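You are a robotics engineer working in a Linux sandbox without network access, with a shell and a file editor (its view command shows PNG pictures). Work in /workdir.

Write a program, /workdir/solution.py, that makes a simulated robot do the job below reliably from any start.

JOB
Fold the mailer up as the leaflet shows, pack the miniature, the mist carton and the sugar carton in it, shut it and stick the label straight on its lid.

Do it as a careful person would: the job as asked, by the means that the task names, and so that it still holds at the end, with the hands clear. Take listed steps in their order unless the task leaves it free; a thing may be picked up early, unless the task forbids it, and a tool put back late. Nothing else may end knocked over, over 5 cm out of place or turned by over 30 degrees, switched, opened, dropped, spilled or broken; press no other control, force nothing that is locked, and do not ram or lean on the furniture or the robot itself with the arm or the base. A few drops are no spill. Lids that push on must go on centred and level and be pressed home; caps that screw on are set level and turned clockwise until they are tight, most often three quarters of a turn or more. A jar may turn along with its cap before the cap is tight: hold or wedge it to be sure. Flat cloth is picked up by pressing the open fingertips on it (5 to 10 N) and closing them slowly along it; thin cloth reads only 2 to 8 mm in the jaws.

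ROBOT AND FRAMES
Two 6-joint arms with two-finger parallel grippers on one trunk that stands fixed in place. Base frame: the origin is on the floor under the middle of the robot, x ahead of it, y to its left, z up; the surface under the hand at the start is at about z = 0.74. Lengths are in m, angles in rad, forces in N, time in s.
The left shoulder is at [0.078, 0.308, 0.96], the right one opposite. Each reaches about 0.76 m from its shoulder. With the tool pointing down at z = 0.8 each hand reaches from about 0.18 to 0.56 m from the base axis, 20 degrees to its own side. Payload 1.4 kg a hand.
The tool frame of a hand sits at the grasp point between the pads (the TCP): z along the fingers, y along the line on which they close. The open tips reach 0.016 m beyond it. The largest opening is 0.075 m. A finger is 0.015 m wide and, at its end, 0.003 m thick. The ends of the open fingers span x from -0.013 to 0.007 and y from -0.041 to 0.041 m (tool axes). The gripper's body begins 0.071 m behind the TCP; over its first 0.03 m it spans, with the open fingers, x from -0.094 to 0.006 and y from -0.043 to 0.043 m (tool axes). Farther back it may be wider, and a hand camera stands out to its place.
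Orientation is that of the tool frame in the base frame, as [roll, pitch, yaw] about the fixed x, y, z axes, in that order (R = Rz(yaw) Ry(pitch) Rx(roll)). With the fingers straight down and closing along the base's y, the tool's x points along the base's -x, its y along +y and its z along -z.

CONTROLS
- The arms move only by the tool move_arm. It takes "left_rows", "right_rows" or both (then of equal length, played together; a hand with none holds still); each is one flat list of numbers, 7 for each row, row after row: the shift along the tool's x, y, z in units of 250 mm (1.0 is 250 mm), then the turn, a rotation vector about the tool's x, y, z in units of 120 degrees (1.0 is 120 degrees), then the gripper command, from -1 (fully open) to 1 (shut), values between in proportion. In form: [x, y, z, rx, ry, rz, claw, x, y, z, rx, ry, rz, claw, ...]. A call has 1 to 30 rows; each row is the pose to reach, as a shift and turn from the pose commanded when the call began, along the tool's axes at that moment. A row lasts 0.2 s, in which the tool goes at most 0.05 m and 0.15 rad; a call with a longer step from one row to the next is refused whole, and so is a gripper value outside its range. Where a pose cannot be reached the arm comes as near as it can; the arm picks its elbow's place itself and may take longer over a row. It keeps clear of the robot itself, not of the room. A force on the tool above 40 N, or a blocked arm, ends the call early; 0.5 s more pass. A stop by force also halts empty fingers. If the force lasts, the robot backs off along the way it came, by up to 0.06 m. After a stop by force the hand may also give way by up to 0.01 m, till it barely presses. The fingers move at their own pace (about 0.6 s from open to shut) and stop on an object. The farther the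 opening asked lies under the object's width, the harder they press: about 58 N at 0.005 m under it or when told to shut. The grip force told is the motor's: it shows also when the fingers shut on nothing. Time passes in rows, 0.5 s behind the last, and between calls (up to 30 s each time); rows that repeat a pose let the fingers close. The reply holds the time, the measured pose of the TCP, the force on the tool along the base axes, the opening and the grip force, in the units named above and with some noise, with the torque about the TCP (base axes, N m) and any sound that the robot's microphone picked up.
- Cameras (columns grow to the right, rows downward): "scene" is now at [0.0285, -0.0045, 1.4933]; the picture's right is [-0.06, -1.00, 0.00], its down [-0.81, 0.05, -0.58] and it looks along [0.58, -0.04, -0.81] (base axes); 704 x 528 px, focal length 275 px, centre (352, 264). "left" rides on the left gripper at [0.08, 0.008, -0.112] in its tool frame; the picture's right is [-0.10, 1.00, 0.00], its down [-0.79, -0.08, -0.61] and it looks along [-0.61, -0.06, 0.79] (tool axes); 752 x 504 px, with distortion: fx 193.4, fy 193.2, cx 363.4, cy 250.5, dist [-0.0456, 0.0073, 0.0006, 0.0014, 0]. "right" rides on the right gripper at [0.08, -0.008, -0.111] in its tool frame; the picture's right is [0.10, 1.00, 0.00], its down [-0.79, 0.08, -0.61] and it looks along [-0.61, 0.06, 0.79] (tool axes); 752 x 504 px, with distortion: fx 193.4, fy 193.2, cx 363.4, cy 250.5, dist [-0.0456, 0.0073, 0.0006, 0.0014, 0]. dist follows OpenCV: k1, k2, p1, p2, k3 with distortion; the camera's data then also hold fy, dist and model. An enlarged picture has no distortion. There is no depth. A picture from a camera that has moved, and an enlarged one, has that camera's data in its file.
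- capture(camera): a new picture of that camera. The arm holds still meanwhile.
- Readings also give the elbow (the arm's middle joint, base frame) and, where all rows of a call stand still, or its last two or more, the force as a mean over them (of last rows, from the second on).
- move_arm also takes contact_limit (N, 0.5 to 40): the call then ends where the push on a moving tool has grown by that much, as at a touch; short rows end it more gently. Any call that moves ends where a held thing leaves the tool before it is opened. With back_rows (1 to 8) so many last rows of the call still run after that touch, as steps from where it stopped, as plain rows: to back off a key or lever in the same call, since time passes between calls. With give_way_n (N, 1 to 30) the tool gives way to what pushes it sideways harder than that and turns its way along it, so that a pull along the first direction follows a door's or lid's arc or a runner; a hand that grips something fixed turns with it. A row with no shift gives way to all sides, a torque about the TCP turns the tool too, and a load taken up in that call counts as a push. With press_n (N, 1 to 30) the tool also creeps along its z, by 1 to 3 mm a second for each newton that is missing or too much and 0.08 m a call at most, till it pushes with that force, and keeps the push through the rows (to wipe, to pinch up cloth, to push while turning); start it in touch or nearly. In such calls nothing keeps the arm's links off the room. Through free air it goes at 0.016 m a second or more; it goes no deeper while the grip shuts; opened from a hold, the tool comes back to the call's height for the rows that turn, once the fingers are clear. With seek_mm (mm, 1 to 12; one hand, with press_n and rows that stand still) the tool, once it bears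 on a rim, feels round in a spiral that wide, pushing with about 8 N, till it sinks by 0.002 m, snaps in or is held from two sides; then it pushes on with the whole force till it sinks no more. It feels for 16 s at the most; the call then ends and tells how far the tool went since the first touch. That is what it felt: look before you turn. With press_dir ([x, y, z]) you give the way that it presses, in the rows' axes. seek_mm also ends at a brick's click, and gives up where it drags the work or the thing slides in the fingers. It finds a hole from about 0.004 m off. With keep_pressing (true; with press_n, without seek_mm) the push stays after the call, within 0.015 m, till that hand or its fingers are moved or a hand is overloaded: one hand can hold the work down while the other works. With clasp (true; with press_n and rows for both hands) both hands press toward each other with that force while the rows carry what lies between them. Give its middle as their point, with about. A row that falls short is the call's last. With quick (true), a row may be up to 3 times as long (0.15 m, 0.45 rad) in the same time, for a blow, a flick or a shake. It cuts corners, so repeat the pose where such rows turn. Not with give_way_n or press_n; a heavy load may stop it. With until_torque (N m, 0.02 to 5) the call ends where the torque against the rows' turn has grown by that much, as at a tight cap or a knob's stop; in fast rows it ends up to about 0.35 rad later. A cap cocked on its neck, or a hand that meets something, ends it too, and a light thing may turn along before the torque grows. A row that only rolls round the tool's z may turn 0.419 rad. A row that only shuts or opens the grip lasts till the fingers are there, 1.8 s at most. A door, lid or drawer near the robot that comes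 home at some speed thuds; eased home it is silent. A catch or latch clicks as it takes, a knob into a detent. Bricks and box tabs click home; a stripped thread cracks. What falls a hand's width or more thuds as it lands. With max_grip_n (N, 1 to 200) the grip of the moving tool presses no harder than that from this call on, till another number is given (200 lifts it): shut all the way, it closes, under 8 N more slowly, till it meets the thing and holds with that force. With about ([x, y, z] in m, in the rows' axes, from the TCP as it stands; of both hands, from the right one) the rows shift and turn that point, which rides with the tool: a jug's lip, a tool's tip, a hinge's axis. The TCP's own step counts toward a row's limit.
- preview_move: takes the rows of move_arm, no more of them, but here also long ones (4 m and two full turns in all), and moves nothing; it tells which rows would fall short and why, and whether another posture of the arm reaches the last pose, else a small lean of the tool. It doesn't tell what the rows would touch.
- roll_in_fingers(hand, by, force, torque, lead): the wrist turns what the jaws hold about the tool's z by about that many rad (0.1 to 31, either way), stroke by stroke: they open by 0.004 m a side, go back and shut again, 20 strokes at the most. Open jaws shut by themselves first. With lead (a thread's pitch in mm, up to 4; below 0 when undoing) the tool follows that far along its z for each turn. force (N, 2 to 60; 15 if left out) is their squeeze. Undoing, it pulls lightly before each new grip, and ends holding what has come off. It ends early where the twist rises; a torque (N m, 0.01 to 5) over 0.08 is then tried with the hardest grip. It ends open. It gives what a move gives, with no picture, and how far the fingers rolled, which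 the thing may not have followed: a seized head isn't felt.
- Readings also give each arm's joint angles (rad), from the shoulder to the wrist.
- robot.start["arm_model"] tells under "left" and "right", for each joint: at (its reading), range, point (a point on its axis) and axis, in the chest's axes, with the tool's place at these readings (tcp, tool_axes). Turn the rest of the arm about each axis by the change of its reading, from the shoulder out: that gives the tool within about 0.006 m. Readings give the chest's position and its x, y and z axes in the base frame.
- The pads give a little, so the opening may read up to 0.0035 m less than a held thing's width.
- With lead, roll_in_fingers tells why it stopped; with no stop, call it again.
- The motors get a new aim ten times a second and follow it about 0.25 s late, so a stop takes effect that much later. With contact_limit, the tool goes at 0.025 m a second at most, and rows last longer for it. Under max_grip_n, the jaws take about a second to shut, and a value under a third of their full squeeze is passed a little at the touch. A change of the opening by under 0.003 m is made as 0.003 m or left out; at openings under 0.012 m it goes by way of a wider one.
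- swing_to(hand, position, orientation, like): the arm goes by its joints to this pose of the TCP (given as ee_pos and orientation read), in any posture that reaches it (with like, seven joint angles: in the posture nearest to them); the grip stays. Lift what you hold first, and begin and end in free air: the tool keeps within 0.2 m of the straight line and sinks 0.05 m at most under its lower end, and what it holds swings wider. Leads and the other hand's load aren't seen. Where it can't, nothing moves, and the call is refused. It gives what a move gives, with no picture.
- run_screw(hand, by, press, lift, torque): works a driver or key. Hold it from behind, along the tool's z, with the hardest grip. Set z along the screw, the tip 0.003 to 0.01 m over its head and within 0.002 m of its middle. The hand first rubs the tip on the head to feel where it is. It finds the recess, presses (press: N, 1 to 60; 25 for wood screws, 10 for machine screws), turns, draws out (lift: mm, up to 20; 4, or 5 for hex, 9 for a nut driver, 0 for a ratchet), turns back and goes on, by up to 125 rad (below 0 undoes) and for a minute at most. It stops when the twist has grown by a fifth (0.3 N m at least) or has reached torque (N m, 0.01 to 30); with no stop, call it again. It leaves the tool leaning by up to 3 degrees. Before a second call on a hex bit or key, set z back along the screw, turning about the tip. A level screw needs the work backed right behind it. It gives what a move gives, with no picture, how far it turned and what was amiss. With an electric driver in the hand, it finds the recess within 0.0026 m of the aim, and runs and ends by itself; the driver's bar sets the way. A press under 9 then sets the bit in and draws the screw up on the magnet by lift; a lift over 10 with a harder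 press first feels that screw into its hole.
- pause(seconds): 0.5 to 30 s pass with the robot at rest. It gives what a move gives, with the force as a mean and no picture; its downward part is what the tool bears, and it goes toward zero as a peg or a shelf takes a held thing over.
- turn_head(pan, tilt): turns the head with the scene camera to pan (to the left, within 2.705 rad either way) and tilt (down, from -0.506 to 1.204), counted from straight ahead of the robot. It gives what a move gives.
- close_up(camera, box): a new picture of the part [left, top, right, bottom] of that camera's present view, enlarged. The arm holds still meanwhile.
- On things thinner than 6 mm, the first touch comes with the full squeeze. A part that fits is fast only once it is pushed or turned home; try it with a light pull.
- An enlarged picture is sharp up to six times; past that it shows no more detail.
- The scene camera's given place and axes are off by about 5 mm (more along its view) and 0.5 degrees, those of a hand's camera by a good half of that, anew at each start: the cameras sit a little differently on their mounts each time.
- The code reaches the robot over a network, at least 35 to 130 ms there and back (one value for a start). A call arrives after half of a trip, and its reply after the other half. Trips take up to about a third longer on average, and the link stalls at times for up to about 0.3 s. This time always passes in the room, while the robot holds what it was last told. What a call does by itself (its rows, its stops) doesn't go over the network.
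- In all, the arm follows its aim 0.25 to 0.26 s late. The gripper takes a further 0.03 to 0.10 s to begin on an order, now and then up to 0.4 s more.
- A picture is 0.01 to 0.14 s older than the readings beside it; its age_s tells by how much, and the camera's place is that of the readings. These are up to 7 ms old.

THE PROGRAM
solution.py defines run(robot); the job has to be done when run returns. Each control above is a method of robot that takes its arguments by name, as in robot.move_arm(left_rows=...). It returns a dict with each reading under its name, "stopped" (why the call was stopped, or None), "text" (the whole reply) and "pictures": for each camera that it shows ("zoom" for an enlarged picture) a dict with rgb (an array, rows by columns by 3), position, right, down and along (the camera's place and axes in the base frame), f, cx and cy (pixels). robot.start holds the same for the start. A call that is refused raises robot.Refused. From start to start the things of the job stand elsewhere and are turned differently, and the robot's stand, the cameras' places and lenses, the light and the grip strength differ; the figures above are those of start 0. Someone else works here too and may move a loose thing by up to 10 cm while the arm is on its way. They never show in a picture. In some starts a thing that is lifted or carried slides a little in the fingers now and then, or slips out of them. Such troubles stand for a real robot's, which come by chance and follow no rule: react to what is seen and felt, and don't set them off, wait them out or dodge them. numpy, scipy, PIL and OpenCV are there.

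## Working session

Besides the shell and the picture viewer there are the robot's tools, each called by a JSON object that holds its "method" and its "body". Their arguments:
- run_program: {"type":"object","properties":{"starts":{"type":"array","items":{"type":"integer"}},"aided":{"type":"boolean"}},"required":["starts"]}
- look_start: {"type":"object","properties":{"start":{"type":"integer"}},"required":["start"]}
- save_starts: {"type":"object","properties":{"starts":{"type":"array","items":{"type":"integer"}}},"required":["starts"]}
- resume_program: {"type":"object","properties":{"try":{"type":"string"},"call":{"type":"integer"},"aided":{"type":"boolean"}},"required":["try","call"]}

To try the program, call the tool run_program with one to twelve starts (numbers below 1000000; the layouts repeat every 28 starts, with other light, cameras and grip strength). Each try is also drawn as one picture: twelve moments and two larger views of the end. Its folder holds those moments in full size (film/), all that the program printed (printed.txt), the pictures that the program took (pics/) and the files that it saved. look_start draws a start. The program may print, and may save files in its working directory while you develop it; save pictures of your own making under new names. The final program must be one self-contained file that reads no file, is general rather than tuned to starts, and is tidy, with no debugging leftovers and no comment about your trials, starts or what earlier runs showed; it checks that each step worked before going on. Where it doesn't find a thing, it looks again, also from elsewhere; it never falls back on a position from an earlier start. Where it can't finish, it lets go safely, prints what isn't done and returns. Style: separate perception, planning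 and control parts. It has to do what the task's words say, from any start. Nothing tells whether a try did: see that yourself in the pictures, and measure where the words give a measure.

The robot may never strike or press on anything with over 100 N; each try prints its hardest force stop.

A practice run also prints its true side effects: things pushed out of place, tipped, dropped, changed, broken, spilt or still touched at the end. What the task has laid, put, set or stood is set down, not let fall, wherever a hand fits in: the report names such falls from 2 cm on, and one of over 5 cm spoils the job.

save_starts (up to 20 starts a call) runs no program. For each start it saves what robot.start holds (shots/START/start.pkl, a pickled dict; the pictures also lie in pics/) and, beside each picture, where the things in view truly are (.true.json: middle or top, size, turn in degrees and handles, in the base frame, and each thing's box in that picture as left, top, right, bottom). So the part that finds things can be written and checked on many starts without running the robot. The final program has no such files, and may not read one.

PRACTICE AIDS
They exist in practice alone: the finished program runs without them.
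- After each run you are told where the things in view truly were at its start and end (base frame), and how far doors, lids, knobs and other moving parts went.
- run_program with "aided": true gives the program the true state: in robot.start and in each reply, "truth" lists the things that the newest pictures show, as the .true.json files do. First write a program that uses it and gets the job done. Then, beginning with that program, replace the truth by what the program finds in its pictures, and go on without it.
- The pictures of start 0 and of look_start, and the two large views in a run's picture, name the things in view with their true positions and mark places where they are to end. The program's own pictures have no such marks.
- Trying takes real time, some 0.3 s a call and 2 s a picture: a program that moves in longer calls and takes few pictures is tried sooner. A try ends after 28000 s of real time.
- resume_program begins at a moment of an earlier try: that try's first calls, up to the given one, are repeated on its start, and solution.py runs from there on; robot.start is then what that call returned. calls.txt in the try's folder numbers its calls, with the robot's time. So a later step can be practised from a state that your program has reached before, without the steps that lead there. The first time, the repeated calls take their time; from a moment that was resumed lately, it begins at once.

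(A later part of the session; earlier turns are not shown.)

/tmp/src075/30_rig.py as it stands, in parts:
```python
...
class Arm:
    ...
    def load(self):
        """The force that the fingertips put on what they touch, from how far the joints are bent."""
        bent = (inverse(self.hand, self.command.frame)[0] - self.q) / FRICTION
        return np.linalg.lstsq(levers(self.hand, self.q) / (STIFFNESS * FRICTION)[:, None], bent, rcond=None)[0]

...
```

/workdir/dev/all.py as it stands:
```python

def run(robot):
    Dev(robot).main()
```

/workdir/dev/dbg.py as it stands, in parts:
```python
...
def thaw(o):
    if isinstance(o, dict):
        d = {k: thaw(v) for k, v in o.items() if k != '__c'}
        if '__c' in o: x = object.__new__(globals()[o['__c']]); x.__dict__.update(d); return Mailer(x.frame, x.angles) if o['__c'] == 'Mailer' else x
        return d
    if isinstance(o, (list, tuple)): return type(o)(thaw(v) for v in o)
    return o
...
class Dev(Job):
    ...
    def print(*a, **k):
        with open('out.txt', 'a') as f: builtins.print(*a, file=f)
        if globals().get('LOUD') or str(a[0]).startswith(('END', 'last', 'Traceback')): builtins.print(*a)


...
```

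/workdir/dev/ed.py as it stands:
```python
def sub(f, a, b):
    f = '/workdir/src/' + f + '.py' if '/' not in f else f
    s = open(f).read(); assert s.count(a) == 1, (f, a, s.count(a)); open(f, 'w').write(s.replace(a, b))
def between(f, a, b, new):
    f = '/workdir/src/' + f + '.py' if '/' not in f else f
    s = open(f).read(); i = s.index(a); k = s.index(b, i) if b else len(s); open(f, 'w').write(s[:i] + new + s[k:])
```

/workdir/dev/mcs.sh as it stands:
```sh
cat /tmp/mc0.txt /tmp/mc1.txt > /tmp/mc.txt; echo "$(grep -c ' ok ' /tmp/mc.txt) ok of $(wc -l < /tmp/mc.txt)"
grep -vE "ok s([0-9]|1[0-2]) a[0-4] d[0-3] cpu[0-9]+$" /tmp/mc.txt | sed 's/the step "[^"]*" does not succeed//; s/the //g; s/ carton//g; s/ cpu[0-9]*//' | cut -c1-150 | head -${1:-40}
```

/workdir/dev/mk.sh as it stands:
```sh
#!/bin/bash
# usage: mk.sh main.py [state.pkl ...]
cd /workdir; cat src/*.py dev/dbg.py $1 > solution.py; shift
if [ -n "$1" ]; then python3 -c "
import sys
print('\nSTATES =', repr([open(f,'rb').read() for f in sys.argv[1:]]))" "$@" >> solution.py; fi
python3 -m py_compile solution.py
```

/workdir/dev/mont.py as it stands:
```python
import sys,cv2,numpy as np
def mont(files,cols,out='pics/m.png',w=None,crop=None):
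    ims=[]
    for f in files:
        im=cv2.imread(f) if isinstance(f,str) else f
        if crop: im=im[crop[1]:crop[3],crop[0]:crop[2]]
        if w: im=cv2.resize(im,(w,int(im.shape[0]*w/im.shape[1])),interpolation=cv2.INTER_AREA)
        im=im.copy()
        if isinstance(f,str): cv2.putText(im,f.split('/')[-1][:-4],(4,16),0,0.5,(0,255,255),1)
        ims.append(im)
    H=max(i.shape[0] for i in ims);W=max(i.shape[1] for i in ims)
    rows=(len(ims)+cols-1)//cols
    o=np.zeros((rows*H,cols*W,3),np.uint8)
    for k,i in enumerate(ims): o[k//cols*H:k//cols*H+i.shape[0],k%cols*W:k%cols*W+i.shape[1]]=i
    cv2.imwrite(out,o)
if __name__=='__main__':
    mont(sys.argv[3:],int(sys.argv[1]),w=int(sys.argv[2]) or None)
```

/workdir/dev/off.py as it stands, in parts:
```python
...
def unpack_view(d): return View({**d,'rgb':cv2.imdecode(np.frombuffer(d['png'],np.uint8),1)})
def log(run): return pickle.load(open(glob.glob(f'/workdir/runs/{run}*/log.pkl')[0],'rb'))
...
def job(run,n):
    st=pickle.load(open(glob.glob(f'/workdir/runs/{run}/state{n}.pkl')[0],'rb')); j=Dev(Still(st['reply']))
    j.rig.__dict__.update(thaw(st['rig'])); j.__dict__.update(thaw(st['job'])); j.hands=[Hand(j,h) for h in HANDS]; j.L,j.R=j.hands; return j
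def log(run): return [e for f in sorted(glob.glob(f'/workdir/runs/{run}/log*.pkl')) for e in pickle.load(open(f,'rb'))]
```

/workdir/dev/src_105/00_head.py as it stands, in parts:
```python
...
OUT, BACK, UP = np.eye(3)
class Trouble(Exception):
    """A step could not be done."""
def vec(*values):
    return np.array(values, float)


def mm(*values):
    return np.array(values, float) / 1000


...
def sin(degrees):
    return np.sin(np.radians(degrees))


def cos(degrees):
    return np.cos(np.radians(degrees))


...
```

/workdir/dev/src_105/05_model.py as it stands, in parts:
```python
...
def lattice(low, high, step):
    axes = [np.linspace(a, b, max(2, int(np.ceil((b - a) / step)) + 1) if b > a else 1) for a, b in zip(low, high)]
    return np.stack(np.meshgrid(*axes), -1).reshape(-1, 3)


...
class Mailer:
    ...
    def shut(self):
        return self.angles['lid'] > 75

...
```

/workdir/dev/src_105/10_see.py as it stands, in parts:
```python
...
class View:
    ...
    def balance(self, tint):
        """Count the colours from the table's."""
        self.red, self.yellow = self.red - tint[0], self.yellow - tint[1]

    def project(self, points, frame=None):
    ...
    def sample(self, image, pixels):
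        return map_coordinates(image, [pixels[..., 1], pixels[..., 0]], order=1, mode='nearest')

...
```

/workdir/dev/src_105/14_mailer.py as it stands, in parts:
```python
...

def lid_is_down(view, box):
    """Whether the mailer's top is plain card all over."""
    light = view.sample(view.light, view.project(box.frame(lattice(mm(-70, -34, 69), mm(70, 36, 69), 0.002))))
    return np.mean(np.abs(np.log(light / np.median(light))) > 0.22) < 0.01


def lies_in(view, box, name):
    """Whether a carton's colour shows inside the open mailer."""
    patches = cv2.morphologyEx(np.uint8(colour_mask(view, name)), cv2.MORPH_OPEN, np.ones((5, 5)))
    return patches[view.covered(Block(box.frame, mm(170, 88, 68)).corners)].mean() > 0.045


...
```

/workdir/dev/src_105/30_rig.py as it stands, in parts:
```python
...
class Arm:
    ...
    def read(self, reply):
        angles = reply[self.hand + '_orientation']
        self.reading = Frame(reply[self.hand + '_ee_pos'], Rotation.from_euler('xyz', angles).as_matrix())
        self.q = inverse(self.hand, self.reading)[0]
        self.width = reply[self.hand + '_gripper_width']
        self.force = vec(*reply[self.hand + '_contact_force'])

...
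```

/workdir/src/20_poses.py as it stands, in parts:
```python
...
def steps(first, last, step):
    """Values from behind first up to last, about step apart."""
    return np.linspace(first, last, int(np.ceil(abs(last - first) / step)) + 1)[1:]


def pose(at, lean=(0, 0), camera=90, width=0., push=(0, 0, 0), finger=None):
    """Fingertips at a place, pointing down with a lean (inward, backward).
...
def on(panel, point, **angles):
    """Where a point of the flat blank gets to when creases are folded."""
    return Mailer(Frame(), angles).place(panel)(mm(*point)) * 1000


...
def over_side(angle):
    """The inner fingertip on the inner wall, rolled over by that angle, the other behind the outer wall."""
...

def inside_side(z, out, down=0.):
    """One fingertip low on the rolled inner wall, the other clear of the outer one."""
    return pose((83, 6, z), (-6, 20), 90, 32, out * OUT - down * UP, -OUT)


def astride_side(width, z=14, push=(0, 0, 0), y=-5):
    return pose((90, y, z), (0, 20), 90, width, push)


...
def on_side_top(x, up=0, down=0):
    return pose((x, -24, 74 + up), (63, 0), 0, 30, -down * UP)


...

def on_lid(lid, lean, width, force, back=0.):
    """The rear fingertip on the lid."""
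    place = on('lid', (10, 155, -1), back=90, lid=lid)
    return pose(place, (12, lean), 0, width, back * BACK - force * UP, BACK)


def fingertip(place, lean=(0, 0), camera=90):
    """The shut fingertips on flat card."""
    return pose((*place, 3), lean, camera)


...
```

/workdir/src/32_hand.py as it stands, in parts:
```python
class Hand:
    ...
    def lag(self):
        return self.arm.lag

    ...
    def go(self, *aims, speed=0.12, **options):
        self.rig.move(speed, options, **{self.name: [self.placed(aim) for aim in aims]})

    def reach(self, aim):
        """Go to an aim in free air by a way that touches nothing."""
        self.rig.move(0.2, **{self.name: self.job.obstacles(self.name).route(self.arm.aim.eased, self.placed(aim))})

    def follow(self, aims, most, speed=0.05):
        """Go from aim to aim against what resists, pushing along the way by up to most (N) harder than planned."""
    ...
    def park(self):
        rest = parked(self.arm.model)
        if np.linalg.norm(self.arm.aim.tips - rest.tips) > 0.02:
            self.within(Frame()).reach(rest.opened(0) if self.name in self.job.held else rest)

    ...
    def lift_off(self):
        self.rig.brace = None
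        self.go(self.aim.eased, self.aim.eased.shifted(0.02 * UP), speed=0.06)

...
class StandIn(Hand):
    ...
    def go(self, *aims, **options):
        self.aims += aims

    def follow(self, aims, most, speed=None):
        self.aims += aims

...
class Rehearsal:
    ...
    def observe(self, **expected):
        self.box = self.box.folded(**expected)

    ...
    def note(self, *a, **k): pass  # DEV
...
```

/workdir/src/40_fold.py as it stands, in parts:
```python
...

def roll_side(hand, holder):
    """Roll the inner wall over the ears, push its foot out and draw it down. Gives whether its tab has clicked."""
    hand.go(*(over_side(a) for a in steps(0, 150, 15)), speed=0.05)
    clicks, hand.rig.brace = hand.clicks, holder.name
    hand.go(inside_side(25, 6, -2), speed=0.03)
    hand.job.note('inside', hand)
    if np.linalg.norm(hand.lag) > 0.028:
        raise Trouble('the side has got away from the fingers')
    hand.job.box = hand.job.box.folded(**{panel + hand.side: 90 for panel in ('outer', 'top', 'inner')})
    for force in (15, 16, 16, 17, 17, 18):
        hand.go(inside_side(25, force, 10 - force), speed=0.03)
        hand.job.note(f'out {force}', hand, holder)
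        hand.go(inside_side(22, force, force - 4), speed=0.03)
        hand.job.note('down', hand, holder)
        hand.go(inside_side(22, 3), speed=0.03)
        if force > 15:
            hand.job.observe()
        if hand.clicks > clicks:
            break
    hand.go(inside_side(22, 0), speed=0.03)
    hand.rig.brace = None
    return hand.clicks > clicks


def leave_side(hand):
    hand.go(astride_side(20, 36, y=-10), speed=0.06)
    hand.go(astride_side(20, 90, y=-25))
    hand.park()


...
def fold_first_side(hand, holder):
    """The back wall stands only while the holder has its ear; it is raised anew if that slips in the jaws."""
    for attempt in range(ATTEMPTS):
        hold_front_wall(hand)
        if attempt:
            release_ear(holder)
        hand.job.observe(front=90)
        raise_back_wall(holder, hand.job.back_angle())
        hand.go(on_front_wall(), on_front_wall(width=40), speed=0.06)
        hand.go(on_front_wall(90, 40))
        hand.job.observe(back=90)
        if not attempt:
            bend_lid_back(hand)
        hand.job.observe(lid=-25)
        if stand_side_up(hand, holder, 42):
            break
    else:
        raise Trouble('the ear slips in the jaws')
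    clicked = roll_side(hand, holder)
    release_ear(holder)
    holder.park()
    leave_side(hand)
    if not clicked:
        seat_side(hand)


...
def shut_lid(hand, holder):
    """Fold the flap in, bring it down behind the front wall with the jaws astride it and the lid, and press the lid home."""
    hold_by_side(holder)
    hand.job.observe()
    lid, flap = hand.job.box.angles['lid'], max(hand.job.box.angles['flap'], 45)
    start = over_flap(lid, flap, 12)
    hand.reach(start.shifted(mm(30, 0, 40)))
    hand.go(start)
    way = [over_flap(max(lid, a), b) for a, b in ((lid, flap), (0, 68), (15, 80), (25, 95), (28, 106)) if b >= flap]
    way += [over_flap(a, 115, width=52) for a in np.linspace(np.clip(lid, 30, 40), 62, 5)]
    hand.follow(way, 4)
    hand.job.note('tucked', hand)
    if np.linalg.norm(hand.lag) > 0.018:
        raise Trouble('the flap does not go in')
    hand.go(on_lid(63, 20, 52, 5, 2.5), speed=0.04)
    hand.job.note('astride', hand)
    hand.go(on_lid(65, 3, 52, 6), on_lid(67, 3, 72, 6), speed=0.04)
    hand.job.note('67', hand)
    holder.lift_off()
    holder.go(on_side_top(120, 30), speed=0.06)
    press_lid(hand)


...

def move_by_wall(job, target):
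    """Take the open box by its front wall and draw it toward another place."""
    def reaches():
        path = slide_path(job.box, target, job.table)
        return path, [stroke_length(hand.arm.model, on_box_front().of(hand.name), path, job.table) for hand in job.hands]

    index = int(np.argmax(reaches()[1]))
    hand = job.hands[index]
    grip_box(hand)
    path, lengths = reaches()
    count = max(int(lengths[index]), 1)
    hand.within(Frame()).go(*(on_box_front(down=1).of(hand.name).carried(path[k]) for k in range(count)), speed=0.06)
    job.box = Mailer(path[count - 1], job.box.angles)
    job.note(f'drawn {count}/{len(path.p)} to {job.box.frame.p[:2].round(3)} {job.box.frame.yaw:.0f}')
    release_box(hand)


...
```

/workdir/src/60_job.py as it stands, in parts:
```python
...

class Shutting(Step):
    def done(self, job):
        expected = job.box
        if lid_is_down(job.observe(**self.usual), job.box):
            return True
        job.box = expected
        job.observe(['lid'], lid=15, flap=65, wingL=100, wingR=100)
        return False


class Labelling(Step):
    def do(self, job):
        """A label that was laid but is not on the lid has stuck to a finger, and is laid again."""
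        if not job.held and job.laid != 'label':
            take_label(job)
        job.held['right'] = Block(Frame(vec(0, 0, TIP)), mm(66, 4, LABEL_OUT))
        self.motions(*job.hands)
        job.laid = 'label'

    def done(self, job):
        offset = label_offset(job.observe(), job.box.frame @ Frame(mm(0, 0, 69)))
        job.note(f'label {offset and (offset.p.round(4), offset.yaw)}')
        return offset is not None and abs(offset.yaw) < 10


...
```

```bash
cd /workdir && cp -r src dev/src_109 && cat > /tmp/e.py <<'EOF'
exec(open('/workdir/dev/ed.py').read())
between('20_poses','def inside_side','def astride_side','''def inside_side(z, out, down=0., slant=0.):
    """One fingertip low on the rolled inner wall, the other clear of the outer one. Its outward push may slant to the front."""
    return pose((83, 6, z), (-6, 20), 90, 32, out * (OUT - slant * BACK) - down * UP, -OUT)


''')
between('20_poses','def on_lid','def fingertip','''def on_lid(lid, lean, width, force, back=0.):
    """The rear fingertip pushes squarely on the lid, while the front one holds the flap back."""
    place = on('lid', (10, 155, -1), back=90, lid=lid)
    return pose(place, (12, lean), 0, width, back * BACK - force * vec(0, cos(lid), sin(lid)), BACK)


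''')
between('40_fold','def roll_side','def leave_side','''def roll_side(hand, holder, slant):
    """Roll the inner wall over the ears, push its foot out and draw it down. Gives whether its tab has clicked.

    The push slants away from where the mailer is held, so as not to turn it."""
    hand.go(*(over_side(a) for a in steps(0, 150, 15)), speed=0.05)
    clicks, hand.rig.brace = hand.clicks, holder.name
    hand.go(inside_side(25, 6, -2, slant), speed=0.03)
    hand.job.note('inside', hand)
    if np.linalg.norm(hand.lag) > 0.028:
        raise Trouble('the side has got away from the fingers')
    for force in (15, 16, 16, 17, 17, 18):
        hand.go(inside_side(25, force, 10 - force, slant), speed=0.03)
        hand.job.note(f'out {force}', hand, holder)
        hand.go(inside_side(22, force, force - 4, slant), speed=0.03)
        hand.job.note('down', hand, holder)
        hand.go(inside_side(22, 3), speed=0.03)
        if hand.clicks > clicks:
            break
    hand.go(inside_side(22, 0), speed=0.03)
    hand.rig.brace = None
    hand.job.observe(**{panel + hand.side: 90 for panel in ('outer', 'top', 'inner')})
    return hand.clicks > clicks


''')
sub('40_fold','''    clicked = roll_side(hand, holder)
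    release_ear''','''    clicked = roll_side(hand, holder, 0.15)
    release_ear''')
sub('40_fold','''    clicked = roll_side(hand, holder)
    leave_side''','''    clicked = roll_side(hand, holder, 0)
    leave_side''')
between('40_fold',"    hand.go(on_lid(63, 20, 52, 5, 2.5)",'def move_by_wall','''    for force in (6, 9, 12):
        hand.go(on_lid(65, 16, 50, force, 4.5), speed=0.04)
        hand.job.note('astride', hand)
        if hand.lag[2] > -0.003:
            break
    else:
        raise Trouble('the lid does not go down')
    hand.go(on_lid(69, 3, 50, 6, 1), on_lid(70, 3, 72, 6), speed=0.04)
    hand.job.note('67', hand)
    holder.lift_off()
    holder.go(on_side_top(120, 30), speed=0.06)
    press_lid(hand)


def press_lid(hand):
    hand.follow([on_lid(lid, 3, 72, 7) for lid in (76, 83, 90)], 5)
    hand.go(on_lid(90, 3, 72, 12), on_lid(90, 3, 72, 18), speed=0.04)
    hand.job.note('home', hand)
    hand.lift_off()


''')
between('14_mailer','def lid_is_down','def lies_in','''def uneven(view, box, front, back):
    """The share of a strip across the mailer's top (mm from its middle) that is not like plain card."""
    light = view.sample(view.light, view.project(box.frame(lattice(mm(-66, front, 69), mm(66, back, 69), 0.001))))
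    return np.mean(np.abs(np.log(light / np.median(light))) > 0.22)


def front_shows(view, box):
    """Whether the front wall's cut edge is in sight, which the flap would hide if it were outside."""
    return uneven(view, box, -53, -40) > 0.05


def lid_is_down(view, box):
    return front_shows(view, box) and uneven(view, box, -39, 36) < 0.01


''')
between('60_job','class Shutting','class Labelling','''class Shutting(Step):
    def done(self, job):
        """A lid that has been tucked in but stands ajar is pressed again."""
        expected, hand = job.box, job.hands[1]
        view = job.observe(**self.usual)
        if expected.shut and front_shows(view, job.box) and not lid_is_down(view, job.box):
            hand.reach(on_lid(40, 3, 72, 0))
            press_lid(hand)
            hand.park()
            view = job.observe()
        if lid_is_down(view, job.box):
            return True
        job.box = expected
        job.observe(['lid'], lid=15, flap=65, wingL=100, wingR=100)
        return False


''')
EOF
python3 /tmp/e.py && cat > /tmp/shut2.py <<'EOF'
exec(open('/workdir/dev/off.py').read())
data=pickle.load(open('/tmp/shut.pkl','rb'))
for run,e,tb in data:
    v=unpack_view(e['view']); v.balance(e['tint']); seen=thaw(e['seen']); t=e['true']['angles'] if e['true'] else {}
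    print(run[:3],run[9:],'true %.0f,%.0f'%(t.get('lid',-1),t.get('flap',-1)),int(lid_is_down(v,seen)),'%.2f'%uneven(v,seen,-53,-40),*('%.3f'%uneven(v,seen,y,36) for y in (-37,-39,-41,-43)))
EOF
python3 /tmp/shut2.py > /tmp/o.txt; sort -k6 -n /tmp/o.txt | head -6; echo; sort -k9 -n -r /tmp/o.txt | head -14
```

```text
109 312 true 64,60 0 0.00 0.000 0.000 0.000 0.000
080 9 true 92,88 1 0.39 0.000 0.000 0.000 0.000
109 154 true 81,97 0 0.39 0.031 0.056 0.080 0.103
080 72 true 92,88 1 0.40 0.000 0.000 0.000 0.000
083 145 true 92,88 1 0.41 0.000 0.000 0.000 0.000
083 146 true 92,88 1 0.41 0.000 0.000 0.000 0.000

087 174 true 20,65 0 0.86 0.959 0.950 0.943 0.944
080 74 true 19,67 0 0.66 0.953 0.943 0.936 0.905
098 326 true 18,65 0 0.73 0.776 0.774 0.773 0.774
087 174 true 21,68 0 0.87 0.462 0.476 0.490 0.987
109 154 true 81,97 0 0.39 0.031 0.056 0.080 0.103
109 435 true 92,88 1 0.67 0.000 0.000 0.000 0.000
109 434 true 92,88 1 0.49 0.000 0.000 0.000 0.000
109 432 true 92,88 1 0.74 0.000 0.000 0.000 0.000
109 430 true 92,88 1 0.44 0.000 0.000 0.000 0.000
109 429 true 92,88 1 0.47 0.000 0.000 0.000 0.000
109 428 true 92,88 1 0.52 0.000 0.000 0.000 0.000
109 412 true 92,88 1 0.46 0.000 0.000 0.000 0.000
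109 409 true 92,88 1 0.53 0.000 0.000 0.000 0.000
109 405 true 92,88 1 0.52 0.000 0.000 0.000 0.000
```

```bash
cd /workdir && python3 - <<'EOF'
exec(open('/workdir/dev/ed.py').read())
sub('14_mailer','-53, -40) > 0.05','-53, -40) > 0.15')
sub('14_mailer','uneven(view, box, -39, 36)','uneven(view, box, -41, 36)')
EOF
cat dev/mc.sh; time sh dev/mc.sh 400 412; sh dev/mk.sh dev/all.py
```

```text
# mc.sh first last
cd /workdir; A=$1; B=$2; M=$(( (A+B)/2 ))
timeout 570 python3 dev/mc.py $A $M > /tmp/mc0.txt 2>&1 & timeout 570 python3 dev/mc.py $M $B > /tmp/mc1.txt 2>&1; wait
sh dev/mcs.sh
12 ok of 12
400 ok s7 a5 d0
real	1m49.899s
user	3m31.182s
sys	0m2.045s
```

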